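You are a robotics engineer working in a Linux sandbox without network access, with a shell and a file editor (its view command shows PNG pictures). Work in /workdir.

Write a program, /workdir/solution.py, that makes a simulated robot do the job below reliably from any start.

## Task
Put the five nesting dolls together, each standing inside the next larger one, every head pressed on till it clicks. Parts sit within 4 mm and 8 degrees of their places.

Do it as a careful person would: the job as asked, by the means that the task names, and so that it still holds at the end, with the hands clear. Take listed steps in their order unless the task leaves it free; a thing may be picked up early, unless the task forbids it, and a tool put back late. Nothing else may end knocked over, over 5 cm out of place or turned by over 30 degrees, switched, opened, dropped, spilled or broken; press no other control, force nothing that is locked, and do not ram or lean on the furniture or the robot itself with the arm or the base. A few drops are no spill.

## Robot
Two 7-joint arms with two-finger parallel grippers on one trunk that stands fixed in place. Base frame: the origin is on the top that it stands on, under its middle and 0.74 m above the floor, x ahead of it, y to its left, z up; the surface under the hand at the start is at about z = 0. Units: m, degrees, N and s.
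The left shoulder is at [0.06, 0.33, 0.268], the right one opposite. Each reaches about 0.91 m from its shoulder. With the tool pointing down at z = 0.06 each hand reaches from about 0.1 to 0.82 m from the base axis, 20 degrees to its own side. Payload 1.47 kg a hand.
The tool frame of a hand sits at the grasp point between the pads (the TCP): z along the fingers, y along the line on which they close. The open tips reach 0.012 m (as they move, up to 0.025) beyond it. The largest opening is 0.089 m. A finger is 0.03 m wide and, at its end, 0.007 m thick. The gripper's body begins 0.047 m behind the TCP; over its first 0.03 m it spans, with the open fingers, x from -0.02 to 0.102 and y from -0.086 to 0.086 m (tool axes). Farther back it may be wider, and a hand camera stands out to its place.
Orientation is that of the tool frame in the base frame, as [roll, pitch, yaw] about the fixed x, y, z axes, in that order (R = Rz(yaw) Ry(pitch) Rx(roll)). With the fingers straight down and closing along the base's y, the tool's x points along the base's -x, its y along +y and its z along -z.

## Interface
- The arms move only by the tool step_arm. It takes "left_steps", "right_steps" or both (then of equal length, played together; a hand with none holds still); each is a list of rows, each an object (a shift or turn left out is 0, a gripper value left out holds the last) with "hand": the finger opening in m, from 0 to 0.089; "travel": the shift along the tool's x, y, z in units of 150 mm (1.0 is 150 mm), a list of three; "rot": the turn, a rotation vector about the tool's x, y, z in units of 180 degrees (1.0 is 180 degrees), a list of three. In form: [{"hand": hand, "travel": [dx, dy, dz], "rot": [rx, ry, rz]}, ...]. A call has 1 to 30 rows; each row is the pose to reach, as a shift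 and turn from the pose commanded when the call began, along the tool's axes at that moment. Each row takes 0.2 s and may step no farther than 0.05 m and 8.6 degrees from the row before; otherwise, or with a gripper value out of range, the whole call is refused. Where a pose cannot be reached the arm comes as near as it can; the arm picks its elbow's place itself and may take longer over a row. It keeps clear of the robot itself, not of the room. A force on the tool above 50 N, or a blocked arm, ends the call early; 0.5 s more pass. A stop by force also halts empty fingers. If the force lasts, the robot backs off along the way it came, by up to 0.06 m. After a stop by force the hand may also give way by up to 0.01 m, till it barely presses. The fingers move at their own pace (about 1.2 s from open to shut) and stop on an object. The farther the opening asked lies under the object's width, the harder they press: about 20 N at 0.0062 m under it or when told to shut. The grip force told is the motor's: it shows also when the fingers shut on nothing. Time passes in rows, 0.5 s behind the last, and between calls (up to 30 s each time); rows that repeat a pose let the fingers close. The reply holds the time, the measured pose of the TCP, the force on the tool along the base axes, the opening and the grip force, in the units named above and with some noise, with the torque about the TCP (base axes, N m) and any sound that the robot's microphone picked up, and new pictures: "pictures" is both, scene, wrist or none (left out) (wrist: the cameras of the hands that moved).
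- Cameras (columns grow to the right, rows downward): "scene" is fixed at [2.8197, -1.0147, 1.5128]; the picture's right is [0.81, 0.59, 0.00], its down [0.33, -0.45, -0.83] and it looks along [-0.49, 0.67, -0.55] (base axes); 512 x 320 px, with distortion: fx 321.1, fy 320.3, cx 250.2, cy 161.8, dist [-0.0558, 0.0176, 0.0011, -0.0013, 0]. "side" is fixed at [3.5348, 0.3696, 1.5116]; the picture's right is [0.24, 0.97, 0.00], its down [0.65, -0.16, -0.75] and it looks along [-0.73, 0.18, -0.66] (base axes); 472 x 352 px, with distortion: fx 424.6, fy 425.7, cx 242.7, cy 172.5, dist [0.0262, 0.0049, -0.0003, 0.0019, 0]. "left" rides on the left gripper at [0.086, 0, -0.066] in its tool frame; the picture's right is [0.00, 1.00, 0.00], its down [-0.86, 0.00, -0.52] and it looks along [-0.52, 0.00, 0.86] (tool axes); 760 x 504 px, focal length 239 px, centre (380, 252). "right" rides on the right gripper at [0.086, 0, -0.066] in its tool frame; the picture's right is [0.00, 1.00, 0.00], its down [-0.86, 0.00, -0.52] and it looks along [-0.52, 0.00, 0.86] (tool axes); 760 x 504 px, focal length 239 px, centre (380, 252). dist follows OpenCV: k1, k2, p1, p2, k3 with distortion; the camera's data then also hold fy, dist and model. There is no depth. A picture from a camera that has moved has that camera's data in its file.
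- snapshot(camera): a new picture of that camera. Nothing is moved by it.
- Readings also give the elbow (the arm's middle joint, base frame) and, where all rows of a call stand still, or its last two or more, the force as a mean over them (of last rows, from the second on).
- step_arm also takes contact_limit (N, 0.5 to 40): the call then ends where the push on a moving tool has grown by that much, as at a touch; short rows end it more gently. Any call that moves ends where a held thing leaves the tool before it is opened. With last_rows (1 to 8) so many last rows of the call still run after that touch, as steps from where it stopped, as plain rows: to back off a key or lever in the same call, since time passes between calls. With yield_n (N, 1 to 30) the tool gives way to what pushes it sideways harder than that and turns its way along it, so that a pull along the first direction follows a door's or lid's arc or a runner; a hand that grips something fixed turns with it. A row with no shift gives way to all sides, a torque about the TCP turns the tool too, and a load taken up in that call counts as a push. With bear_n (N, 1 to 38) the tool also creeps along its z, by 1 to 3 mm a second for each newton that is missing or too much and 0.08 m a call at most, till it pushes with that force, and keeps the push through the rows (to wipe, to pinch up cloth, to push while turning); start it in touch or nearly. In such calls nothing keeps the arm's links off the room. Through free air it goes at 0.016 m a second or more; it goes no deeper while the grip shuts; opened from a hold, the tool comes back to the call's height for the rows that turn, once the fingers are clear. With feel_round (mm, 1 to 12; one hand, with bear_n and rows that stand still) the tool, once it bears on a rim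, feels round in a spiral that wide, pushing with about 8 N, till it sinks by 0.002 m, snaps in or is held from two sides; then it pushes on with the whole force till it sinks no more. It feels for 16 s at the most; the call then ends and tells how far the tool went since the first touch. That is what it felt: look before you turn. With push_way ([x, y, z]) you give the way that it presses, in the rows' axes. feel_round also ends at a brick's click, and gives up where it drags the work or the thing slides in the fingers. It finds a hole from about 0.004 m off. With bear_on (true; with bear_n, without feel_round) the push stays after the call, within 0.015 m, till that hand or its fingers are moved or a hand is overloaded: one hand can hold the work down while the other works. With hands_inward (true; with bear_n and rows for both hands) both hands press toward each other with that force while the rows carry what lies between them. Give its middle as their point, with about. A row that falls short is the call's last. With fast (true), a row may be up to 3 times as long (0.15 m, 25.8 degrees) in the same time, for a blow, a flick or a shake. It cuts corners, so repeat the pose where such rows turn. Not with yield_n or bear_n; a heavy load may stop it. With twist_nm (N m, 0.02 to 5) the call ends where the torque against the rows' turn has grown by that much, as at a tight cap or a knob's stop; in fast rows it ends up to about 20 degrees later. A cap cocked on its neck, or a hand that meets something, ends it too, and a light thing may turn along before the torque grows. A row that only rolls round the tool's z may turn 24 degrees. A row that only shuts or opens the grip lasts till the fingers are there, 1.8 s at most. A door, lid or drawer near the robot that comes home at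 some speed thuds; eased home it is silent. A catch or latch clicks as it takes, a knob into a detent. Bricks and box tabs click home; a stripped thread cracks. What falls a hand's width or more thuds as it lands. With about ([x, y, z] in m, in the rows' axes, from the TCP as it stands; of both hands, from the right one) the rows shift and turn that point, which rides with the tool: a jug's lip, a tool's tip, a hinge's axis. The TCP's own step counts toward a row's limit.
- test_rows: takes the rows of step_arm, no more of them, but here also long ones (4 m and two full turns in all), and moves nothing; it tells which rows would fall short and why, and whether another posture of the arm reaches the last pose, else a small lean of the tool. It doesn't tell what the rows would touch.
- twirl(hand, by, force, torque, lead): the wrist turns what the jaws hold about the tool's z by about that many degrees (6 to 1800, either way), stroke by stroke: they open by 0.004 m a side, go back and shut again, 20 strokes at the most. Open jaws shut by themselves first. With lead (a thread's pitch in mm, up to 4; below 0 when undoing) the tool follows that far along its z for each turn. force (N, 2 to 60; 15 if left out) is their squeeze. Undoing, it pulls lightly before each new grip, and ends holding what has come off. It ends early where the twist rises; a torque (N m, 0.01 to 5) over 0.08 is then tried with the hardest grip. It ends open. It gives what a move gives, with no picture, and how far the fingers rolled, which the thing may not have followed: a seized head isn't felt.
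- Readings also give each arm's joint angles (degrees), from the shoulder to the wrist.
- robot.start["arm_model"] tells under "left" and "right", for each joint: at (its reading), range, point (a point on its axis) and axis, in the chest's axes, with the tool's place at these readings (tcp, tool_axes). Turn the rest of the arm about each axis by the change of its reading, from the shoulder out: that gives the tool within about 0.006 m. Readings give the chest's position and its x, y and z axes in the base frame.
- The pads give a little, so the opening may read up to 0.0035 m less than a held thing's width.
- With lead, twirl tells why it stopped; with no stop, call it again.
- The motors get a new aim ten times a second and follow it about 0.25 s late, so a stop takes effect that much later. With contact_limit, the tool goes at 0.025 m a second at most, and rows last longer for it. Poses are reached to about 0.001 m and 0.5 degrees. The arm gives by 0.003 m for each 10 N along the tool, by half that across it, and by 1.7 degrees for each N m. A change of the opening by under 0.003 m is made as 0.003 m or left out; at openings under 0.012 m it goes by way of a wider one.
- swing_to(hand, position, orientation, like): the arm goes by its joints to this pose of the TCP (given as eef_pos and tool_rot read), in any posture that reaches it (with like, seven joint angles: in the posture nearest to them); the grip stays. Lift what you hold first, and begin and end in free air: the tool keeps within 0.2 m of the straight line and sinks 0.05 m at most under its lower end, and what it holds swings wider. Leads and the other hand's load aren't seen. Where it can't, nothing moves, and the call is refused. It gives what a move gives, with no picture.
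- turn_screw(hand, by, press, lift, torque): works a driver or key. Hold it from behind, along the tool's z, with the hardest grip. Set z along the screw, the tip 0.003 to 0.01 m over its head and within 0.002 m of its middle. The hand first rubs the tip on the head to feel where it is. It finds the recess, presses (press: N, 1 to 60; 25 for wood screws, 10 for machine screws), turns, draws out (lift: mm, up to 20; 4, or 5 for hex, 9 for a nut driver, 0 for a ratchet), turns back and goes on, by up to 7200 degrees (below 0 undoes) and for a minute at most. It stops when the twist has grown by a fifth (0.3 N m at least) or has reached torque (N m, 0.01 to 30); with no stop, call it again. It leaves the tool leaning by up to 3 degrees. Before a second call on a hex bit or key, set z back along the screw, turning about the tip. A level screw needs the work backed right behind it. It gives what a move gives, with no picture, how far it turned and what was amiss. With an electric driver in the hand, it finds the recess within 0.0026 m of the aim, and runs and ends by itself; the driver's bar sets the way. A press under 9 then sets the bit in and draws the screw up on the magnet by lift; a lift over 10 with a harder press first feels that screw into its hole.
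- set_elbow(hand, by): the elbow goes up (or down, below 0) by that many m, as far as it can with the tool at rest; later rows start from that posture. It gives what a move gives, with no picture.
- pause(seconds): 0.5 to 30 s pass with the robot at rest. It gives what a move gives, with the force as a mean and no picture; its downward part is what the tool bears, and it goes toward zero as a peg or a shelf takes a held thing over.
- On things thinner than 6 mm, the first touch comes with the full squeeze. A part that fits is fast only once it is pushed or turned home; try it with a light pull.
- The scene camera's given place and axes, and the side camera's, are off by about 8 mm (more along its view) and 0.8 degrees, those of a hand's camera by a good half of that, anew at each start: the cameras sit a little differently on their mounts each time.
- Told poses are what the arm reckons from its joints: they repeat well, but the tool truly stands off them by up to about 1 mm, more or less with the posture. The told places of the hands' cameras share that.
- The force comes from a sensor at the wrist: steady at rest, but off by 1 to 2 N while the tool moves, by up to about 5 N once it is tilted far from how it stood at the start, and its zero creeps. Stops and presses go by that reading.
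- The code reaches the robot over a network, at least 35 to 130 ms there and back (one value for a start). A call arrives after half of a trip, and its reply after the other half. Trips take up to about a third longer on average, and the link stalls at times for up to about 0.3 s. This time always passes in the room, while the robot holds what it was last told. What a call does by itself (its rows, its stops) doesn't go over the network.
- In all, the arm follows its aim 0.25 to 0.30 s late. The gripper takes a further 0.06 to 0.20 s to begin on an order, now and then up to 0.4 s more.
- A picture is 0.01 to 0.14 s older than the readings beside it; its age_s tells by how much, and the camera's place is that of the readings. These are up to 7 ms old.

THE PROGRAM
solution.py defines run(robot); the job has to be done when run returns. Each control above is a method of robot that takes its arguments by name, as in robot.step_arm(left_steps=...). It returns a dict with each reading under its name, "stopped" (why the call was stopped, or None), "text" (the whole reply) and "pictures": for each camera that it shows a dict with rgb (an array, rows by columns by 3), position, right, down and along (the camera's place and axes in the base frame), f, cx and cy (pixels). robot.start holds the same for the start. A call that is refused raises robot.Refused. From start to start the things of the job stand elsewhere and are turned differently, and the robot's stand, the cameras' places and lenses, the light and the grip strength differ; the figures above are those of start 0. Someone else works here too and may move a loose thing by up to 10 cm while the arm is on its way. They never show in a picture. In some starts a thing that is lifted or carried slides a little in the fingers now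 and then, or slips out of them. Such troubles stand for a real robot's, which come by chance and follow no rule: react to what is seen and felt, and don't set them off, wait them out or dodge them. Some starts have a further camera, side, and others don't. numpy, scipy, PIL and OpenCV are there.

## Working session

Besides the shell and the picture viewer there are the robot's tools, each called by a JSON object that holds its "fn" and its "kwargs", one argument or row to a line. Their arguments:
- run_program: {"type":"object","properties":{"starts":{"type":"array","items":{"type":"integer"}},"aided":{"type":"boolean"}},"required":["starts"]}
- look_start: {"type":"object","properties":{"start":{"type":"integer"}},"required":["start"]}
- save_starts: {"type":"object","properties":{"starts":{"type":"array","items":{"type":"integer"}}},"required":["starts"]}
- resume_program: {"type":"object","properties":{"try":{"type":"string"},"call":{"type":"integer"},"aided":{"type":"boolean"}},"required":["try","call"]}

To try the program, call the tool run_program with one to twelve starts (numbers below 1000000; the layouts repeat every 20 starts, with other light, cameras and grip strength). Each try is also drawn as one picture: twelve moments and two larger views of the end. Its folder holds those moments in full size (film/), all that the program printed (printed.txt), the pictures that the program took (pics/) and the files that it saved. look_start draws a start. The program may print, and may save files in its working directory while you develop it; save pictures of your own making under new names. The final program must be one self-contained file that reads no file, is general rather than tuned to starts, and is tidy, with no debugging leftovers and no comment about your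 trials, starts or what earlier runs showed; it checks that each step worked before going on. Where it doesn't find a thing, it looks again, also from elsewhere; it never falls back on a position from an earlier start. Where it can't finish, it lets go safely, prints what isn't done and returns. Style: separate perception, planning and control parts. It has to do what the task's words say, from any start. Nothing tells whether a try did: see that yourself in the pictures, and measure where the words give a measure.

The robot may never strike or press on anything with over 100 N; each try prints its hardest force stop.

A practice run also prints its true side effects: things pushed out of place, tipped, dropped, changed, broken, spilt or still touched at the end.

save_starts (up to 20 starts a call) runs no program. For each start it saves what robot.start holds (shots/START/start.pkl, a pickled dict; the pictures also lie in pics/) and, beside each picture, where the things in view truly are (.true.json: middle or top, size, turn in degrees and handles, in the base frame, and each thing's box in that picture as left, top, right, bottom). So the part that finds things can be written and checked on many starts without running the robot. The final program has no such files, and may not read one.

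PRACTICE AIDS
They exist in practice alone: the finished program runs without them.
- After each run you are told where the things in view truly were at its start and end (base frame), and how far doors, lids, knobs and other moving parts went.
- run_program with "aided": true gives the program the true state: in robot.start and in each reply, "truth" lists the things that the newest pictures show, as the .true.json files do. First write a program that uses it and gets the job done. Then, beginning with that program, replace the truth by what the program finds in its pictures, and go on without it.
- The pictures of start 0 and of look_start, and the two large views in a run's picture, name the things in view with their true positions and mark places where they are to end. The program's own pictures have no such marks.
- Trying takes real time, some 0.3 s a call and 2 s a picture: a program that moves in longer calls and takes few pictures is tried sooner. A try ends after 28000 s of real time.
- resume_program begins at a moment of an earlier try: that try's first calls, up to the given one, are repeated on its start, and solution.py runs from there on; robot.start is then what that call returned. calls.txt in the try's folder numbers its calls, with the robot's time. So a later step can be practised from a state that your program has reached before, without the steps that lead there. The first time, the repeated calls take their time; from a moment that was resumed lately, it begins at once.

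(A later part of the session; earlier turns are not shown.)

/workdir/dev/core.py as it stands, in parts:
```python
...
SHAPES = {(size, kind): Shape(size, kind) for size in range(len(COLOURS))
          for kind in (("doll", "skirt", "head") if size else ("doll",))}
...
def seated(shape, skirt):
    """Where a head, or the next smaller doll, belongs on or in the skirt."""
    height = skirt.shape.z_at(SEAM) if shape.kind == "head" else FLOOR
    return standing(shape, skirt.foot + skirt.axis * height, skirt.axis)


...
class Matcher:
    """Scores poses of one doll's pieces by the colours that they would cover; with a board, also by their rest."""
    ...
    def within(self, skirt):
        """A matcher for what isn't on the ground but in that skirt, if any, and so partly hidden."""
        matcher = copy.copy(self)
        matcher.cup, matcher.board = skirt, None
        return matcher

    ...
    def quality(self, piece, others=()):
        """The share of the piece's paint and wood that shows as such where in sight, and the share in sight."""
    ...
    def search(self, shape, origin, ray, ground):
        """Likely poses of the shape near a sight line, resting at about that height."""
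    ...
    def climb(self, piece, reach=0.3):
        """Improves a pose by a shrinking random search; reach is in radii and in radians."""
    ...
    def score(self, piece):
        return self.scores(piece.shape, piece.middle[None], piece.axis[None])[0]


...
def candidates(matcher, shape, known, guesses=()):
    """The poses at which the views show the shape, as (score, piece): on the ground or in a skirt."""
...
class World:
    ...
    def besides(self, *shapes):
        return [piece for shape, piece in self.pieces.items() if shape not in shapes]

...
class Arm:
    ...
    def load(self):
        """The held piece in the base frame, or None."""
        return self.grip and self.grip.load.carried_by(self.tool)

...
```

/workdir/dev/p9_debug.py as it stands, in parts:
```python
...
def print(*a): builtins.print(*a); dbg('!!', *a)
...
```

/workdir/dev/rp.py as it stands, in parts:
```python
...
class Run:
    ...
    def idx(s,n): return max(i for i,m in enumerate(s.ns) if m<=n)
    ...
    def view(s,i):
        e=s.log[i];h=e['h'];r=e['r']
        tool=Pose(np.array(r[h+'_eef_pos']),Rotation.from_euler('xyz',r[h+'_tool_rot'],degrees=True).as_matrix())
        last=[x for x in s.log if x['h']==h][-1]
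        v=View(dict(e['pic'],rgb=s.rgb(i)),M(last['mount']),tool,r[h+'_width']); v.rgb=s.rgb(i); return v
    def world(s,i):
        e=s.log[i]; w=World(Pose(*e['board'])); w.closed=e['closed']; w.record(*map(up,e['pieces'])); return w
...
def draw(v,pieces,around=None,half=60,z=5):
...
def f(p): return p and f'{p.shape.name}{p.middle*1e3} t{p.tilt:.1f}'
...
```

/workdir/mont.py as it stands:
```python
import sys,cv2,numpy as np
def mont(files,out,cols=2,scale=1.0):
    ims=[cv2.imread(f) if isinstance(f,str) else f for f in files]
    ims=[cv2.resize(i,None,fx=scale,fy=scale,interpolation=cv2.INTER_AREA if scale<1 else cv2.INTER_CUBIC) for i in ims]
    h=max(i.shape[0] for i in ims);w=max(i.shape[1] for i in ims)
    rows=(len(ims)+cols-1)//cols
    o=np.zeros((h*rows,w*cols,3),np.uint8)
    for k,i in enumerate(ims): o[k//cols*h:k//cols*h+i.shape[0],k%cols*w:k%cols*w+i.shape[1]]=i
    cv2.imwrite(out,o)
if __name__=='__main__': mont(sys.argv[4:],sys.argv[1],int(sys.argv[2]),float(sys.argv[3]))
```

{"fn": "run_program", "kwargs": {
  "starts": [57,58,60,61,62,63,64,65],
  "aided": true
}}

```text
start 57: the program ran to its end; ended at 719 s after 675 calls; force stops 0; side effects: none; picture: runs/013_start57/film.png
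truly, at the start (base frame, m): red doll skirt middle [0.322, -0.054, 0.036], turned 175.0 degrees; blue doll skirt middle [0.136, -0.174, 0.029], turned 148.0 degrees; green doll skirt middle [0.471, 0.21, 0.017], turned 99.0 degrees; yellow doll skirt middle [0.255, -0.131, 0.02], turned -140.0 degrees; orange baby doll middle [0.364, -0.119, 0.022], turned 10.0 degrees; yellow doll head middle [0.172, -0.275, 0.017], turned -87.0 degrees; green doll head middle [0.274, -0.196, 0.027], turned -168.0 degrees; blue doll head middle [0.442, 0.039, 0.034], turned 171.0 degrees; red doll head middle [0.555, 0.014, 0.039], turned -112.0 degrees; brown work board middle [0.308, -0.039, 0.004], turned 45.0 degrees
truly, at the end (base frame, m): red doll skirt middle [0.322, -0.054, 0.036], turned 175.0 degrees; blue doll skirt middle [0.136, -0.174, 0.029], turned 148.0 degrees; blue doll head middle [0.136, -0.174, 0.075], turned 131.0 degrees; red doll head middle [0.555, 0.014, 0.039], turned -112.0 degrees; brown work board middle [0.308, -0.039, 0.004], turned 45.0 degrees
Looking again: step_arm was refused: row 1 steps farther than a row can; nothing moved.
Looking again: the blue head slipped out of the fingers.
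Looking again: not found: green doll, blue skirt, red head.
Looking again: not found: green doll, blue skirt, red head.
Looking again: not found: green doll, blue skirt, red head.
Looking again: not found: green doll, blue skirt, red head.
Looking again: not found: green doll, blue skirt, red head.
Looking again: not found: green doll, blue skirt, red head.
Looking again: not found: green doll, blue skirt, red head.
Looking again: not found: green doll, blue skirt, red head.
Looking again: not found: green doll, blue skirt, red head.
Looking again: not found: green doll, blue skirt, red head.
Looking again: not found: green doll, blue skirt, red head.
Not done: the blue doll isn't filled and closed, the red doll isn't filled and closed.

start 58: the program ran to its end; ended at 579 s after 411 calls; force stops 0; side effects: none; picture: runs/013_start58/film.png
truly, at the start (base frame, m): red doll skirt middle [0.393, -0.095, 0.036], turned 78.0 degrees; blue doll skirt middle [0.565, -0.313, 0.027], turned 39.0 degrees; green doll skirt middle [0.321, 0.106, 0.024], turned 144.0 degrees; yellow doll skirt middle [0.496, -0.243, 0.02], turned -90.0 degrees; orange baby doll middle [0.444, 0.005, 0.015], turned -124.0 degrees; yellow doll head middle [0.451, -0.188, 0.021], turned -65.0 degrees; green doll head middle [0.494, -0.079, 0.027], turned -133.0 degrees; blue doll head middle [0.32, 0.01, 0.034], turned -27.0 degrees; red doll head middle [0.209, -0.018, 0.043], turned 120.0 degrees; brown work board middle [0.392, -0.117, 0.004], turned 135.0 degrees
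truly, at the end (base frame, m): red doll skirt middle [0.393, -0.095, 0.036], turned 78.0 degrees; blue doll skirt middle [0.393, -0.094, 0.033], turned 71.0 degrees; green doll skirt middle [0.393, -0.094, 0.032], turned 32.0 degrees; yellow doll skirt middle [0.392, -0.096, 0.032], turned -155.0 degrees; orange baby doll middle [0.391, -0.098, 0.038], turned 146.0 degrees; yellow doll head middle [0.392, -0.096, 0.053], turned -129.0 degrees; green doll head middle [0.393, -0.094, 0.064], turned 145.0 degrees; blue doll head middle [0.393, -0.094, 0.078], turned -51.0 degrees; red doll head middle [0.393, -0.095, 0.095], turned 90.0 degrees; brown work board middle [0.392, -0.117, 0.004], turned 135.0 degrees
Looking again: the green doll slipped out of the fingers.
All five dolls are nested and every head has clicked on.

start 60: the program ran to its end; ended at 478 s after 332 calls; force stops 0; side effects: none; picture: runs/013_start60/film.png
truly, at the start (base frame, m): red doll skirt middle [0.424, -0.115, 0.036], turned -128.0 degrees; blue doll skirt middle [0.515, -0.23, 0.029], turned 115.0 degrees; green doll skirt middle [0.17, 0.17, 0.017], turned -95.0 degrees; yellow doll skirt middle [0.466, 0.003, 0.014], turned 140.0 degrees; orange baby doll middle [0.323, 0.084, 0.022], turned 116.0 degrees; yellow doll head middle [0.363, -0.079, 0.021], turned 30.0 degrees; green doll head middle [0.55, -0.129, 0.027], turned 40.0 degrees; blue doll head middle [0.27, -0.007, 0.034], turned -84.0 degrees; red doll head middle [0.109, 0.052, 0.04], turned -61.0 degrees; brown work board middle [0.357, -0.081, 0.004], turned 135.0 degrees
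truly, at the end (base frame, m): red doll skirt middle [0.425, -0.114, 0.036], turned -129.0 degrees; blue doll skirt middle [0.426, -0.115, 0.033], turned 130.0 degrees; green doll skirt middle [0.426, -0.115, 0.032], turned -142.0 degrees; yellow doll skirt middle [0.426, -0.116, 0.032], turned 133.0 degrees; orange baby doll middle [0.426, -0.116, 0.038], turned 80.0 degrees; yellow doll head middle [0.426, -0.116, 0.053], turned 58.0 degrees; green doll head middle [0.426, -0.115, 0.064], turned 46.0 degrees; blue doll head middle [0.426, -0.115, 0.078], turned -106.0 degrees; red doll head middle [0.425, -0.114, 0.095], turned -64.0 degrees; brown work board middle [0.357, -0.081, 0.004], turned 135.0 degrees
Looking again: the green head slipped out of the fingers.
Looking again: the arm was stopped on its way.
All five dolls are nested and every head has clicked on.

start 61: the program ran to its end; ended at 1092 s after 600 calls; force stops 0; side effects: none; picture: runs/013_start61/film.png
truly, at the start (base frame, m): red doll skirt middle [0.478, -0.033, 0.034], turned -18.0 degrees; blue doll skirt middle [0.577, -0.263, 0.029], turned -99.0 degrees; green doll skirt middle [0.289, 0.123, 0.024], turned -47.0 degrees; yellow doll skirt middle [0.406, -0.156, 0.02], turned -158.0 degrees; orange baby doll middle [0.528, -0.103, 0.022], turned -112.0 degrees; yellow doll head middle [0.642, -0.195, 0.018], turned -135.0 degrees; green doll head middle [0.477, -0.202, 0.027], turned -155.0 degrees; blue doll head middle [0.293, -0.047, 0.034], turned -87.0 degrees; red doll head middle [0.133, 0.096, 0.036], turned 53.0 degrees; brown work board middle [0.392, -0.117, 0.004], turned 135.0 degrees
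truly, at the end (base frame, m): red doll skirt middle [0.478, -0.033, 0.034], turned -18.0 degrees; blue doll skirt middle [0.577, -0.263, 0.029], turned -99.0 degrees; green doll skirt middle [0.294, 0.1, 0.024], turned -43.0 degrees; yellow doll skirt middle [0.293, 0.099, 0.024], turned -127.0 degrees; orange baby doll middle [0.292, 0.098, 0.03], turned -74.0 degrees; yellow doll head middle [0.293, 0.099, 0.045], turned -91.0 degrees; green doll head middle [0.293, 0.1, 0.057], turned -101.0 degrees; blue doll head middle [0.293, -0.047, 0.034], turned -87.0 degrees; red doll head middle [0.133, 0.096, 0.036], turned 53.0 degrees; brown work board middle [0.392, -0.117, 0.004], turned 135.0 degrees
Looking again: the green head slipped out of the fingers.
Looking again: not found: yellow doll, green skirt.
Looking again: not found: yellow doll, green skirt.
Looking again: not found: yellow doll, green skirt.
Looking again: not found: yellow doll, green skirt.
Looking again: not found: yellow doll, green skirt.
Looking again: not found: yellow doll, green skirt.
Looking again: not found: yellow doll, green skirt.
Looking again: not found: yellow doll, green skirt.
Looking again: not found: yellow doll, green skirt.
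Looking again: not found: yellow doll, green skirt.
Looking again: not found: yellow doll, green skirt.
Looking again: not found: yellow doll, green skirt.
Not done: the green doll isn't filled and closed, the blue doll isn't filled and closed, the red doll isn't filled and closed.

start 62: the program ran to its end; ended at 421 s after 296 calls; force stops 0; side effects: none; picture: runs/013_start62/film.png
truly, at the start (base frame, m): red doll skirt middle [0.365, -0.115, 0.036], turned 8.0 degrees; blue doll skirt middle [0.431, -0.228, 0.029], turned -135.0 degrees; yellow doll skirt middle [0.265, 0.003, 0.02], turned 35.0 degrees; orange baby doll middle [0.274, -0.085, 0.022], turned 129.0 degrees; yellow doll head middle [0.416, -0.063, 0.021], turned 64.0 degrees; green doll head middle [0.557, -0.219, 0.027], turned -147.0 degrees; blue doll head middle [0.228, -0.048, 0.034], turned 65.0 degrees; red doll head middle [0.277, 0.11, 0.04], turned 61.0 degrees; brown work board middle [0.322, -0.117, 0.004], turned 135.0 degrees
truly, at the end (base frame, m): red doll skirt middle [0.365, -0.114, 0.036], turned 9.0 degrees; blue doll skirt middle [0.366, -0.115, 0.033], turned -120.0 degrees; yellow doll skirt middle [0.366, -0.114, 0.032], turned 5.0 degrees; orange baby doll middle [0.365, -0.113, 0.038], turned 110.0 degrees; yellow doll head middle [0.366, -0.114, 0.053], turned 64.0 degrees; green doll head middle [0.366, -0.114, 0.064], turned -133.0 degrees; blue doll head middle [0.366, -0.115, 0.078], turned 44.0 degrees; red doll head middle [0.365, -0.114, 0.095], turned 31.0 degrees; brown work board middle [0.322, -0.117, 0.004], turned 135.0 degrees
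All five dolls are nested and every head has clicked on.

start 63: the program crashed; ended at 247 s after 171 calls; force stops 0; side effects: none; picture: runs/013_start63/film.png
truly, at the start (base frame, m): red doll skirt middle [0.337, -0.015, 0.036], turned -67.0 degrees; blue doll skirt middle [0.413, -0.168, 0.029], turned -114.0 degrees; green doll skirt middle [0.093, 0.14, 0.017], turned 91.0 degrees; yellow doll skirt middle [0.33, 0.114, 0.016], turned 85.0 degrees; orange baby doll middle [0.38, -0.061, 0.022], turned 130.0 degrees; yellow doll head middle [0.36, -0.129, 0.021], turned 41.0 degrees; green doll head middle [0.505, -0.062, 0.025], turned -49.0 degrees; blue doll head middle [0.242, 0.086, 0.034], turned -90.0 degrees; red doll head middle [0.138, 0.053, 0.043], turned 120.0 degrees; brown work board middle [0.322, -0.046, 0.004], turned 135.0 degrees
truly, at the end (base frame, m): red doll skirt middle [0.337, -0.015, 0.036], turned -67.0 degrees; blue doll skirt middle [0.413, -0.168, 0.029], turned -114.0 degrees; green doll skirt middle [0.093, 0.14, 0.017], turned 91.0 degrees; yellow doll skirt middle [0.311, 0.09, 0.02], turned 80.0 degrees; orange baby doll middle [0.368, 0.038, 0.016], turned -130.0 degrees; yellow doll head middle [0.36, -0.129, 0.021], turned 41.0 degrees; green doll head middle [0.505, -0.062, 0.025], turned -49.0 degrees; blue doll head middle [0.242, 0.086, 0.034], turned -90.0 degrees; red doll head middle [0.138, 0.053, 0.043], turned 120.0 degrees; brown work board middle [0.322, -0.046, 0.004], turned 135.0 degrees
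Looking again: the orange doll slipped out of the fingers.
Looking again: the orange doll slipped out of the fingers.
Traceback (most recent call last):
  File "solution.py", line 1964, in run
    try: _run(_Rob(robot))
         ~~~~^^^^^^^^^^^^^
  File "solution.py", line 1890, in run
    done = job.run()
  File "solution.py", line 1471, in run
    if self.next_step():
       ~~~~~~~~~~~~~~^^
  File "solution.py", line 1518, in next_step
    return self.relocate(part)
           ~~~~~~~~~~~~~^^^^^^
  File "solution.py", line 1924, in g
    r = f(self, *a, **k)
  File "solution.py", line 1784, in relocate
    self.use(arm)
    ~~~~~~~~^^^^^
  File "solution.py", line 1924, in g
    r = f(self, *a, **k)
  File "solution.py", line 1583, in use
    self.survey(views[:3] + views[-1:] if len(views) > 6 else None)
    ~~~~~~~~~~~^^^^^^^^^^^^^^^^^^^^^^^^^^^^^^^^^^^^^^^^^^^^^^^^^^^^
  File "solution.py", line 1924, in g
    r = f(self, *a, **k)
  File "solution.py", line 1657, in survey
    self.world.board = find_board(views) or self.world.board
                       ~~~~~~~~~~^^^^^^^
  File "solution.py", line 778, in find_board
    window = np.pad(votes, half)[i:i + 2 * half + 1, j:j + 2 * half + 1]
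             ~~~~~~~~~~~~~~~~~~~^^^^^^^^^^^^^^^^^^^^^^^^^^^^^^^^^^^^^^^^
IndexError: too many indices for array: array is 0-dimensional, but 2 were indexed

start 64: the program ran to its end; ended at 678 s after 486 calls; force stops 0; side effects: none; picture: runs/013_start64/film.png
truly, at the start (base frame, m): red doll skirt middle [0.321, 0.013, 0.036], turned 79.0 degrees; blue doll skirt middle [0.491, -0.301, 0.029], turned 135.0 degrees; green doll skirt middle [0.348, 0.216, 0.017], turned 155.0 degrees; yellow doll skirt middle [0.467, -0.146, 0.02], turned -77.0 degrees; orange baby doll middle [0.383, -0.045, 0.022], turned 169.0 degrees; yellow doll head middle [0.594, -0.28, 0.019], turned 22.0 degrees; green doll head middle [0.592, -0.151, 0.026], turned 133.0 degrees; blue doll head middle [0.279, -0.074, 0.034], turned 145.0 degrees; red doll head middle [0.119, 0.006, 0.036], turned 145.0 degrees; brown work board middle [0.392, -0.117, 0.004], turned 135.0 degrees
truly, at the end (base frame, m): red doll skirt middle [0.312, 0.053, 0.036], turned 87.0 degrees; blue doll skirt middle [0.313, 0.054, 0.033], turned -165.0 degrees; green doll skirt middle [0.313, 0.053, 0.032], turned 156.0 degrees; yellow doll skirt middle [0.312, 0.053, 0.032], turned -46.0 degrees; orange baby doll middle [0.311, 0.055, 0.038], turned -161.0 degrees; yellow doll head middle [0.312, 0.053, 0.053], turned 92.0 degrees; green doll head middle [0.313, 0.053, 0.064], turned 165.0 degrees; blue doll head middle [0.313, 0.054, 0.078], turned -165.0 degrees; red doll head middle [0.312, 0.053, 0.095], turned 172.0 degrees; brown work board middle [0.392, -0.117, 0.004], turned 135.0 degrees
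Looking again: the orange doll slipped out of the fingers.
Looking again: the blue head slipped out of the fingers.
Looking again: the doll didn't go down into the red skirt.
Looking again: the arm has no way to a pose.
All five dolls are nested and every head has clicked on.

start 65: the program ran to its end; ended at 758 s after 528 calls; force stops 0; side effects: none; picture: runs/013_start65/film.png
truly, at the start (base frame, m): red doll skirt middle [0.349, -0.006, 0.036], turned -115.0 degrees; blue doll skirt middle [0.194, -0.067, 0.029], turned 45.0 degrees; green doll skirt middle [0.657, 0.176, 0.017], turned -10.0 degrees; yellow doll skirt middle [0.292, -0.052, 0.02], turned -179.0 degrees; orange baby doll middle [0.425, -0.034, 0.022], turned 126.0 degrees; yellow doll head middle [0.41, 0.101, 0.021], turned 180.0 degrees; green doll head middle [0.275, -0.232, 0.023], turned 20.0 degrees; blue doll head middle [0.468, 0.067, 0.034], turned -152.0 degrees; red doll head middle [0.525, 0.14, 0.043], turned 4.0 degrees; brown work board middle [0.378, 0.032, 0.004], turned 45.0 degrees
truly, at the end (base frame, m): red doll skirt middle [0.349, -0.007, 0.036], turned -115.0 degrees; blue doll skirt middle [0.349, -0.007, 0.033], turned 76.0 degrees; green doll skirt middle [0.348, -0.007, 0.032], turned -40.0 degrees; yellow doll skirt middle [0.348, -0.007, 0.032], turned -117.0 degrees; orange baby doll middle [0.349, -0.007, 0.038], turned 121.0 degrees; yellow doll head middle [0.348, -0.007, 0.053], turned 142.0 degrees; green doll head middle [0.348, -0.007, 0.064], turned 107.0 degrees; blue doll head middle [0.349, -0.007, 0.078], turned 163.0 degrees; red doll head middle [0.349, -0.007, 0.095], turned 30.0 degrees; brown work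 board middle [0.378, 0.032, 0.004], turned 45.0 degrees
Looking again: things have moved round the yellow head.
Looking again: the green head slipped out of the fingers.
All five dolls are nested and every head has clicked on.
```

```bash
cd /workdir && for r in 57 60 64 65; do echo == $r; ./lg 013_start$r | grep -B7 -A2 "refused\|was stopped\|go down\|no way\|have moved" | cut -c1-210; done; echo == 63; ./lg 013_start63 110 | grep -v "^ *File\|^ *~\|^ *self\|^ *r =" | head -50 | cut -c1-200
```

```text
== 57
#233 find_one -> blue skirt[136.2 -174.1 29.5] t0.0 (err[0.2 -0.1 0.5] T0)
#233 find_one -> green doll[137.1 -174.2 45.7] t1.7 (err[-0.1 -0.5 0.2] T0)
#235 inspect blue head
#241 find_one -> blue head[442. 38.9 34.3] t0.0 (err[0. -0.1 0.3] T0)
#242 pick blue head[442. 38.9 34.3] t0.0 (err[0. -0.1 0.3] T0) grip(p0 foot[0. 0. 49.2]) <[442. 38.9 56.4] h-30 l0>
#249 press_on blue skirt
INJECT drop [0.2073, -0.0695, 0.0666]
!! Looking again: step_arm was refused: row 1 steps farther than a row can; nothing moved.
#254 recover
#254 put_down []#20
== 60
#176 check_load -> grip(p0 foot[-0.4 0. 45.5]) green head[170.1 170.5 81.8] t0.3 (err[0.1 -0.5 -2.2] T0)
#176 check_skirt -> green skirt[169.8 170.5 17.1] t0.0 (err[-0.2 -0.5 0.1] T0)
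INJECT drop [0.1702, 0.171, 0.0873]
#179 t266.3 [0.1706, 0.1729, 0.0925] F [0.0, 0.2, 6.4] w 0.0 21.6 ['heard: snap'] [105, 20, -29, 117, 14, 44, -7]
!! Looking again: the green head slipped out of the fingers.
#179 recover
#180 t267.6 [0.1699, 0.1718, 0.1269] F [0.3, 0.6, -0.6] w 0.0 22.8 stopped in row 3 (right hand): the held thing left the tool; the commanded pose is now the [] [106, 17, -30, 115, 11, 49, -5]
!! Looking again: the arm was stopped on its way.
#180 recover
#181 survey
== 64
#334 find_one -> red skirt[312.1 52.5 35.4] t0.0 (err[0.1 -0.5 -0.6] T0)
#340 find_one -> red skirt[311.9 52.6 35.4] t0.0 (err[-0.1 -0.4 -0.6] T0)
#344 check_load -> grip(p0 foot[-0.8 0.1 99.9]) blue doll[311.4 53.1 123. ] t0.1 (err[-2.6 -1.9 -2.3] T7)
#344 check_skirt -> red skirt[311.6 52.7 35.4] t0.0 (err[-0.4 -0.3 -0.6] T0)
#346 check_load -> grip(p0 foot[-0.8 0.1 99.9]) blue doll[312.1 52.2 114.3] t0.6 (err[-2.1 -1.9 -2.1] T8)
#346 check_skirt -> red skirt[311.9 52.7 35.4] t0.0 (err[-0.1 -0.3 -0.6] T0)
#348 t499.7 [0.3131, 0.054, 0.1598] F [0.4, 0.1, 1.4] w 0.0328 27.4 stopped in row 5 (right hand): the force on the tool changed by as much as was asked; the [] [137, 28, -87, 123, 33, 59, -28]
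!! Looking again: the doll didn't go down into the red skirt.
#349 recover
#349 put_down []#20
--
#414 pick red head[119.4 5.6 35.3] t0.4 (err[0.4 -0.4 -0.7] T0) grip(p0 foot[0. 0. 56.3]) <[119.4 5.4 56. ] h30 l0>
#421 press_on red skirt
 test: right hand would fall short: row 3 (row 3: the arm would meet the robot's body; short by 0.048 m and 5.0 degrees; another posture of the arm reaches the last pose)
 test: right hand would fall short: row 2 (row 2: the arm would meet the robot's body; short by 0.028 m and 0.0 degrees; another posture of the arm reaches the last pose)
 test: right hand would fall short: row 2 (row 2: the arm would meet the robot's body; short by 0.058 m and 17.0 degrees; another posture of the arm reaches the last pose)
 test: right hand would fall short: row 1 (row 1: the arm would meet the robot's body; short by 0.01 m and 3.0 degrees; another posture of the arm reaches the last pose)
 test: right hand would fall short: row 1 (row 1: the arm would meet the robot's body; short by 0.023 m and 5.0 degrees; another posture of the arm reaches the last pose)
!! Looking again: the arm has no way to a pose.
#427 recover
#427 put_down []#20
== 65
#69 find_one -> orange doll[291.8 -50.5 26.6] t1.1 (err[-0.2 1.5 0.6] T0)
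#71 inspect yellow head
#77 find_one -> yellow head[414.9 101.1 14.5] t66.9 (err[-51.1 -35.9 -6.5] T0)
#77 relocate yellow head
#77 use left
#77 inspect yellow head
#79 pick yellow head[414.9 101.1 14.5] t66.9 (err[-51.1 -35.9 -6.5] T0) grip(p40 foot[-6.9 0. 34.7]) <[423.8 99.2 36.9] h-12 l27>
!! Looking again: things have moved round the yellow head.
#84 recover
#85 survey
== 63
#111 stand_in yellow skirt
INJECT drop [0.3517, 0.0519, 0.0808]
!! Looking again: the orange doll slipped out of the fingers.
#116 recover
#117 survey
#126 find_all -> missing []#0 board <[322.5 -44.6 7. ] h135 l0>
#126 use right
#126 inspect yellow skirt
#132 find_one -> yellow skirt[311.4 89.9 19.4] t0.0 (err[0.4 -0.1 -0.6] T0)
#134 inspect orange doll
#140 find_one -> orange doll[368.1 37.1 16.1] t91.0 (err[0.1 -0.9 0.1] T90)
#140 relocate orange doll
#140 use right
#140 inspect orange doll
#140 use left
#162 survey None
 test: left hand would fall short: row 9, 10 (row 9: the arm would meet the robot's body; short by 0.003 m and 70.0 degrees; another posture of the arm reaches the last pose)
 test: left hand would fall short: row 9, 10 (row 9: the arm would meet the robot's body; short by 0.003 m and 70.0 degrees; another posture of the arm reaches the last pose)
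 test: left hand would fall short: row 9, 10 (row 9: the arm would meet the robot's body; short by 0.005 m and 70.0 degrees; another posture of the arm reaches the last pose)
 test: left hand would fall short: row 9, 10 (row 9: the arm would meet the robot's body; short by 0.003 m and 57.0 degrees; another posture of the arm reaches the last pose)
 test: left hand would fall short: row 9, 10 (row 9: the arm would meet the robot's body; short by 0.003 m and 57.0 degrees; another posture of the arm reaches the last pose)
 test: left hand would fall short: row 9, 10 (row 9: the arm would meet the robot's body; short by 0.005 m and 58.0 degrees; another posture of the arm reaches the last pose)
 test: left hand would fall short: row 9, 10 (row 9: joint 7 at its end (1 is at the shoulder); short by 0.006 m and 72.0 degrees; another posture of the arm reaches the last pose)
 test: left hand would fall short: row 9, 10 (row 9: joint 7 at its end (1 is at the shoulder); short by 0.006 m and 72.0 degrees; another posture of the arm reaches the last pose)
 test: left hand would fall short: row 9, 10 (row 9: joint 7 at its end (1 is at the shoulder); short by 0.007 m and 72.0 degrees; another posture of the arm reaches the last pose)
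Traceback (most recent call last):
IndexError: too many indices for array: array is 0-dimensional, but 2 were indexed

real 389 cpu 49 pictures 39
```

```bash
cd /workdir && cat > /tmp/a.py <<'EOF'
from rp import *
R=Run('013_start63')
for e in R.log[-7:]: print(e['n'],e['h'],e['r'][e['h']+'_eef_pos'],e['r'][e['h']+'_tool_rot'],e['r'][e['h']+'_joint angles'])
R=Run('013_start64')
for e in R.log[8::5]: print(e['n'],e['r'][e['h']+'_eef_pos'],[int(q) for q in e['r'][e['h']+'_joint angles']])
for d in sorted(glob.glob('/workdir/runs/012*')):
    R=Run(os.path.basename(d)); J=np.array([e['r'][e['h']+'_joint angles'] for e in R.log]); print(d[-2:],J.min(0).astype(int),J.max(0).astype(int))
import pickle
s=pickle.load(open(glob.glob('/workdir/shots/*/start.pkl')[0],'rb')); print(s['arm_model']['left']['range'])
EOF
./py /tmp/a.py
```

```text
140 right [0.3677, -0.0549, 0.09] [-180.0, -0.1, 50.2] [116.9, 9.0, -74.7, 139.4, 13.9, 38.9, -18.8]
147 left [0.3372, 0.0375, 0.1306] [-179.9, 0.0, -156.5] [59.3, -4.5, -12.8, 139.3, -1.3, 45.1, -109.0]
150 left [0.3375, 0.0365, 0.1297] [-179.8, -24.9, -46.5] [45.2, -14.4, 1.6, 161.0, 0.4, 8.6, 0.0]
153 left [0.338, 0.037, 0.1302] [-155.1, -0.1, -46.6] [33.2, -0.4, 24.5, 136.0, -30.7, 53.7, 31.6]
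156 left [0.3367, 0.0374, 0.13] [180.0, 25.4, -46.6] [26.9, 15.4, 21.1, 114.2, -4.8, 76.9, 4.1]
159 left [0.3383, 0.0369, 0.1302] [155.0, -0.2, -46.6] [16.3, -0.4, 18.9, 136.0, 31.1, 53.8, -32.2]
162 left [0.3364, 0.0371, 0.1294] [179.8, 0.0, 63.2] [16.5, -5.2, 30.1, 139.6, 3.6, 44.7, 107.2]
29 [0.3809, -0.0795, 0.1297] [85, -5, -47, 138, -5, 45, -105]
49 [0.383, -0.0464, 0.0694] [93, 13, -52, 136, 17, 36, -17]
72 [0.3963, -0.2055, 0.0768] [126, 18, -102, 149, 30, 38, -2]
94 [0.4667, -0.146, 0.0813] [86, 19, -62, 131, 26, 42, -25]
119 [0.61, -0.2934, 0.0607] [25, 53, -43, 77, 45, 89, -15]
142 [0.4661, -0.1456, 0.0996] [86, 14, -62, 131, 19, 43, -19]
167 [0.3476, 0.2157, 0.0871] [90, 43, -37, 88, 28, 58, -14]
191 [0.3482, 0.2161, 0.1066] [90, 41, -38, 86, 27, 61, -13]
211 [0.3649, 0.1249, 0.1129] [103, 35, -55, 105, 34, 57, -26]
236 [0.4391, -0.3768, 0.0959] [94, 17, -100, 144, 25, 42, -41]
264 [0.429, -0.0803, 0.2268] [124, 34, -103, 120, 35, 72, -38]
281 [0.4442, -0.2509, 0.1067] [104, 40, -95, 139, 50, 57, -10]
305 [0.3214, 0.0121, 0.1086] [135, 33, -85, 132, 42, 54, -38]
328 [0.3217, 0.0126, 0.1641] [144, 29, -97, 129, 34, 60, -33]
344 [0.3119, 0.054, 0.1762] [139, 28, -90, 122, 32, 62, -27]
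367 [0.535, -0.2, 0.2273] [85, 16, -76, 111, 17, 66, -42]
386 [0.3589, -0.0276, 0.1303] [136, 12, -92, 134, 17, 47, -12]
410 [0.1792, 0.0406, 0.1149] [170, 27, -99, 140, 36, 50, 14]
444 [0.307, 0.0261, 0.2272] [137, 61, -109, 119, 55, 90, -32]
461 [0.2172, -0.0995, 0.1225] [170, 64, -115, 158, 57, 75, -49]
484 [0.3293, -0.0376, 0.1738] [143, 46, -106, 133, 47, 71, -49]
41 [  16  -22  -19   64  -26    9 -110] [ 60  54  22 161  32  82 108]
42 [ 29 -45 -83 108 -44  12 -92] [111  28  19 172  27  73 104]
44 [  24  -35  -75   69  -30    8 -105] [ 99  56  10 165  44  87 109]
45 [  15  -21   -9   73  -29    9 -108] [ 63  47  27 163  27  84 109]
46 [  26  -52  -85   40  -37    9 -125] [111  73  14 173 140 105 106]
48 [  18  -28  -55   88 -120    8 -110] [ 87  42  13 177  34  79 169]
50 [   1  -25   -6   64  -32    3 -152] [ 67  53  52 158 144  87 110]
51 [  20  -16   -9   73  -28   10 -107] [ 57  43  20 153  28  85 108]
52 [  37  -24  -24   78  -29    8 -109] [ 96  41  14 155  31  81 125]
54 [  14  -27  -19   68  -27    9 -109] [ 60  50  18 158  30  87 109]
55 [   4  -10   -4   57  -31    1 -109] [ 49  57  34 150  27  88 110]
56 [ 22 -55 -66 127 -38  12 -90] [ 99  21  16 175  32  73 105]
[[-175.0, 175.0], [-116.0, 118.0], [-175.0, 175.0], [-3.0, 181.0], [-175.0, 175.0], [-95.0, 178.0], [-175.0, 175.0]]
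```

```bash
cd /workdir && ./lg 013_start57 254 300 | cut -c1-200 | head -24; ./lg 013_start61 | grep -A12 -B4 "slipped" | cut -c1-200; cat > /tmp/a.py <<'EOF'
from rp import *
import re
ims=[]
for run,size in (('013_start57',3),('013_start61',2)):
    R=Run(run); n=int(re.search(r'slipped.*\n.*\n#(\d+) survey',open(R.dir+'/log.txt').read())[1])
    i=R.idx(n)+1; vs=[R.view(i+k) for k in range(3)]; w=R.world(i); sk=w.pieces[SHAPES[size,'skirt']]
    known=[p for p in w.besides() if p.shape.size>size]; m=Matcher(size,vs,known,w.board)
    for kind in ('skirt','head','doll'):
        c=sorted(candidates(m,SHAPES[size,kind],known),key=lambda c:-c[0]); print(kind,[(int(s),f(p)) for s,p in c[:3]])
    h=m.within(None).climb(seated(SHAPES[size,'head'],sk),0.2); print(f(sk),m.score(sk),f(h),m.within(None).score(h),m.quality(h),m.quality(sk,[h]))
    ims+=[draw(v,[h],h.middle,40,5) for v in vs]
mont(ims,'v/a.png',3)
EOF
./py /tmp/a.py
```

```text
#254 recover
#254 put_down []#20
#258 check_load -> grip(p0 foot[-0.4 -0.1 59. ]) blue head[209. -62.8 36.5] t0.2 (err[0. 0.2 0.5] T0)
#260 t375.0 [0.2082, -0.0643, 0.0668] F [0.2, -0.1, -0.1] w 0.0323 27.6 stopped in row 6 (left hand): the force on the tool changed by as much as was asked; the c [] [-52, -12, 122, 138, 19, 35, -19]
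#260 release
#263 survey
#272 find_all -> missing []#0 board <[308.3 -41.2 7. ] h45 l0>
#272 use left
#272 inspect blue skirt
#278 find_one -> blue skirt[136.1 -173.9 29.4] t0.0 (err[0.1 0.1 0.4] T0)
#278 find_one -> green doll[138.3 -174. 45.9] t4.1 (err[0.3 -0.2 0.4] T0)
#280 inspect blue head
#286 find_one -> blue head[207.9 -63.9 33.7] t0.0 (err[-0.1 0.1 -0.3] T0)
#287 pick blue head[207.9 -63.9 33.7] t0.0 (err[-0.1 0.1 -0.3] T0) grip(p0 foot[0. 0. 49.2]) <[207.9 -63.9 55.8] h-75 l0>
#293 press_on blue skirt
INJECT drop [0.1363, -0.1734, 0.1414]
!! Looking again: the blue head slipped out of the fingers.
#298 recover
#299 survey
#166 find_one -> green head[476.1 -202.1 26.7] t0.0 (err[-0.9 -0.1 -0.3] T0)
#167 pick green head[476.1 -202.1 26.7] t0.0 (err[-0.9 -0.1 -0.3] T0) grip(p0 foot[0. 0. 43.1]) <[476.1 -202.1 49.7] h15 l0>
#174 press_on green skirt
INJECT drop [0.2935, 0.0993, 0.1155]
!! Looking again: the green head slipped out of the fingers.
#180 recover
#181 survey
#190 find_all -> missing [yellow doll,green skirt]#2 board <[392.7 -116.7 7. ] h135 l0>
 green head[282.1 101.7 25.7] t15.1 (err[-10.9 1.7 -31.3] T0)
#202 find_all -> missing [yellow doll,green skirt]#2 board <[393. -116.5 7. ] h135 l0>
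 green head[295.8 97.3 23.3] t98.7 (err[2.8 -2.7 -33.7] T0)
#216 find_all -> missing [yellow doll,green skirt]#2 board <[392.5 -116.9 7. ] h135 l0>
 green head[297.9 97.4 23.9] t92.5 (err[4.9 -2.6 -33.1] T0)
!! Looking again: not found: yellow doll, green skirt.
#216 recover
#217 survey
#226 find_all -> missing [yellow doll,green skirt]#2 board <[392.7 -116.3 7. ] h135 l0>
skirt [(4712, 'blue skirt[ 135.7 -161.    33.6] t94.8'), (4605, 'blue skirt[ 131.5 -156.7   36. ] t105.0'), (4550, 'blue skirt[ 129.6 -173.    31.5] t81.3')]
head [(7795, 'blue head[ 132.7 -162.8   27.3] t97.7'), (7676, 'blue head[ 126.9 -165.4   27.1] t97.4'), (7635, 'blue head[ 126.8 -164.8   26.4] t98.9')]
doll [(9203, 'blue doll[ 136.4 -173.2   53.4] t0.6'), (7796, 'blue doll[ 121.2 -151.6   31. ] t89.8'), (7735, 'blue doll[ 120.6 -150.8   30.4] t90.4')]
blue skirt[ 136.1 -173.9   29.4] t0.0 -6908.30047801278 blue head[ 135.5 -172.5   74.5] t5.5 9346.592751800388 (np.float64(0.9098599816291253), np.float64(0.9151845120323535)) (np.float64(0.23403524983106802), np.float64(0.43010837490491716))
skirt [(829, 'green skirt[287.2  93.7  26.5] t95.3'), (829, 'green skirt[287.2  94.   26.4] t94.3'), (775, 'green skirt[288.9  97.5  25.8] t89.4')]
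head [(1386, 'green head[283.8 100.8  28. ] t3.2'), (1374, 'green head[292.1  95.4  22.9] t95.5'), (1356, 'green head[292.5  98.4  22.5] t98.0')]
doll [(1751, 'green doll[291.6  98.   40.7] t0.3'), (1220, 'green doll[282.5 103.   24.9] t92.0'), (1219, 'green doll[282.2 103.   24.9] t92.1')]
green skirt[293.4  99.2  24. ] t0.0 -930.0693827276403 green head[292.3  97.7  54.7] t7.1 1554.1377454607252 (np.float64(0.9217290343597434), np.float64(0.8790739796544617)) (np.float64(0.5237301389093567), np.float64(0.5192786613917619))
```

View /workdir/v/a.png

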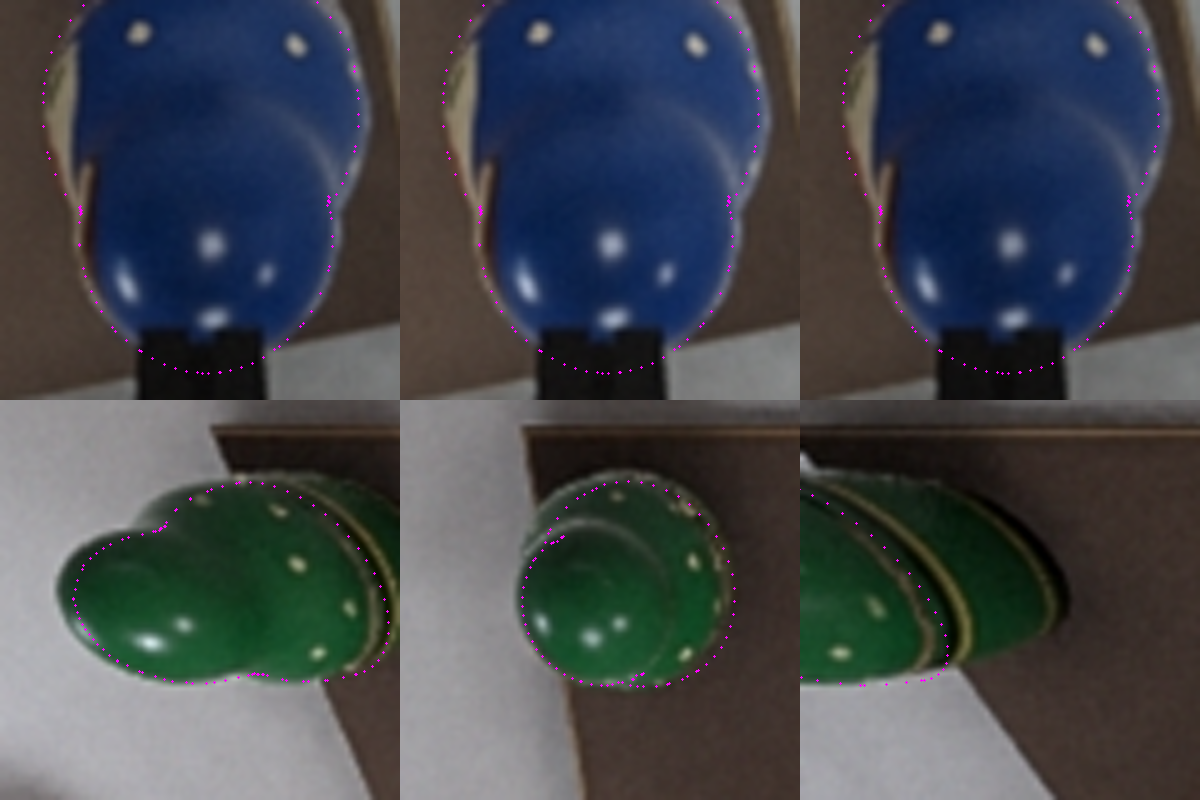

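```bash
cd /workdir && ./lg 013_start57 298 345 | cut -c1-260 | head -12; sed -n 294,312p runs/013_start57/calls.txt | tr '\n' ';'; cat > /tmp/a.py <<'EOF'
from rp import *
R=Run('013_start57')
for e in R.log[R.idx(233):R.idx(312)]+R.log[-1:]: print(e['n'],e['r'][e['h']+'_eef_pos'],e['r'][e['h']+'_tool_rot'],e['r'][e['h']+'_joint angles'],e['r']['left_elbow'])
print(R.log[R.idx(305)]['r']['text'][:900])
EOF
./py /tmp/a.py
```

```text
#298 recover
#299 survey
#308 find_all -> missing [green doll,blue skirt,red head]#3 board <[307.9 -40.4 7. ] h45 l0>
 blue head[133.5 -161.1 26.9] t88.9 (err[-2.5 12.9 -48.1] T0)
 test: left hand would fall short: row 1, 2, 3, 4 (row 1: the arm would meet the other arm; short by 0.062 m and 2.0 degrees; no clear posture reaches the last pose from here)
 test: left hand would fall short: row 1, 2, 3, 4 (row 1: the arm would meet the other arm; short by 0.049 m and 4.0 degrees; no clear posture reaches the last pose from here)
 test: left hand would fall short: row 1, 2, 3, 4 (row 1: the arm would meet the other arm; short by 0.046 m and 3.0 degrees; no clear posture reaches the last pose from here)
#320 find_all -> missing [green doll,blue skirt,red head]#3 board <[307.9 -40.4 7. ] h45 l0>
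 blue head[133.5 -161.2 26.9] t88.7 (err[-2.5 12.8 -48.1] T0)
 test: left hand would fall short: row 1, 2, 3, 4, 5 (row 1: the arm would meet the other arm; short by 0.027 m and 16.0 degrees; another posture of the arm reaches the last pose)
 test: left hand would fall short: row 2, 3, 4, 5 (row 2: the arm would meet the other arm; short by 0.019 m and 13.0 degrees; another posture of the arm reaches the last pose)
 test: left hand would fall short: row 3, 4, 5 (row 3: the arm would meet the other arm; short by 0.026 m and 14.0 degrees; another posture of the arm reaches the last pose)
294 420.1 s test_rows;295 420.2 s test_rows;296 424.6 s step_arm;297 426.1 s step_arm;298 427.9 s step_arm;299 428.7 s step_arm;300 428.9 s test_rows;301 429.7 s step_arm;302 430.6 s step_arm;303 430.8 s test_rows;304 431.6 s step_arm;305 432.4 s step_arm;306 432.6 s test_rows;307 433.5 s step_arm;308 434.3 s step_arm;309 435.9 s test_rows;310 435.9 s test_rows;311 436.0 s test_rows;312 436.2 s test_rows;233 [0.1361, -0.1736, 0.1168] [179.8, 0.1, -60.2] [-52.0, -23.1, 129.7, 116.2, 23.2, 51.0, 4.8] [0.0021, 0.19, 0.5241]
238 [0.441, 0.0397, 0.1071] [-179.9, 0.0, -29.9] [-83.1, -23.5, 117.4, 123.3, 27.8, 49.0, -12.6] [0.09, 0.187, 0.527]
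241 [0.3519, 0.0219, 0.1057] [180.0, -0.1, -29.8] [-57.2, -9.6, 103.5, 136.3, 13.9, 42.2, 6.3] [0.0701, 0.2509, 0.5549]
247 [0.4417, 0.0391, 0.0917] [180.0, -0.1, -29.8] [-84.9, -25.5, 119.6, 123.7, 30.6, 47.2, -14.3] [0.0922, 0.177, 0.521]
258 [0.2091, -0.0631, 0.0684] [180.0, 0.0, -75.4] [-52.4, -12.6, 122.5, 138.2, 18.1, 36.2, -19.5] [0.0391, 0.23, 0.5481]
266 [0.3423, -0.0757, 0.2256] [179.9, -0.1, -45.0] [-59.2, -12.9, 109.6, 111.4, 13.5, 64.8, 0.1] [0.0601, 0.2339, 0.5501]
269 [0.4499, 0.045, 0.2284] [-179.8, 0.2, -44.9] [-71.5, -10.0, 104.1, 113.4, 10.5, 64.6, -16.7] [0.0881, 0.2541, 0.554]
272 [0.2236, -0.1817, 0.2273] [179.9, -0.1, -44.8] [-54.8, -24.1, 117.4, 100.2, 22.8, 69.7, 11.8] [0.0161, 0.1871, 0.5261]
275 [0.1759, -0.0913, 0.0995] [179.9, 0.1, -75.1] [-43.7, -11.2, 117.9, 133.6, 15.0, 42.2, -11.6] [0.0331, 0.2399, 0.5509]
278 [0.2039, -0.1552, 0.0966] [179.9, 0.1, -75.1] [-58.3, -26.3, 128.2, 117.4, 27.5, 49.2, -20.9] [0.011, 0.1729, 0.5161]
283 [0.2077, -0.0637, 0.1055] [-179.7, -0.1, -74.7] [-42.8, -4.2, 112.3, 137.3, 5.3, 41.1, -9.2] [0.0631, 0.2661, 0.559]
286 [0.2483, 0.0191, 0.1064] [179.9, 0.1, -75.0] [-57.9, 18.8, 115.7, 147.5, -24.7, 43.7, 2.5] [0.1392, 0.367, 0.5531]
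291 [0.2074, -0.0637, 0.0912] [179.9, 0.0, -75.0] [-41.8, -9.8, 111.4, 137.5, 14.6, 39.8, -16.4] [0.0409, 0.2481, 0.553]
302 [0.1361, -0.1735, 0.1463] [-179.8, -0.3, -60.2] [-91.1, -12.6, 172.2, 115.5, 1.9, 51.8, 19.9] [0.0689, 0.2149, 0.5431]
305 [0.1361, -0.1735, 0.1463] [-179.8, -0.3, -60.2] [-91.1, -12.6, 172.2, 115.5, 1.9, 51.8, 19.9] [0.0689, 0.2149, 0.5431]
672 [0.1361, -0.1735, 0.1463] [-179.8, -0.3, -60.2] [-91.1, -12.6, 172.2, 115.5, 1.9, 51.8, 19.9] [0.0689, 0.2149, 0.5431]
time_s: 432.4
left_eef_pos: [0.1361, -0.1735, 0.1463]
left_tool_rot: [-179.8, -0.3, -60.2]
left_contact_force: [0.2, -0.1, -0.3]
left_mean force: [0.21, -0.01, -0.38]
left_wrist_torque: [-0.01, 0.04, 0.0]
left_width: 0.0
left_grip_force: 16.3
left_joint angles: [-91.1, -12.6, 172.2, 115.5, 1.9, 51.8, 19.9]
left_elbow: [0.0689, 0.2149, 0.5431]
right_eef_pos: [0.3299, -0.6517, 0.3997]
right_tool_rot: [-179.9, -0.1, -50.0]
right_contact_force: [-0.3, 0.7, -0.2]
right_mean force: [-0.23, 0.62, -0.15]
right_wrist_torque: [-0.12, -0.06, 0.0]
right_width: 0.0887
right_grip_force: 0.1
right_joint angles: [-46.1, -9.8, -3.4, 99.3, -0.5, 90.5, 0.5]
right_elbow: [0.059, -0.3331, 0.5661]
left joints allow a turn about the tool's z of: [0.0, 0.0]
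chest position: [0.0001, 0.0, 0.268]
chest axes: [[1.0, 0.0, 0.0], [0.0, 1.0, 0.0], [0.0, 0.0, 1.0]]
```

```bash
cd /workdir && ls shots | tr '\n' ' '; python3 mont.py v/a.png 2 1.3 shots/0/pics/000_scene.png shots/17/pics/000_scene.png $(ls shots/*/pics/000_side.png | head -2)
```

```text
0 1 10 11 12 13 14 15 16 17 18 19 2 3 4 5 6 7 8 9 
```

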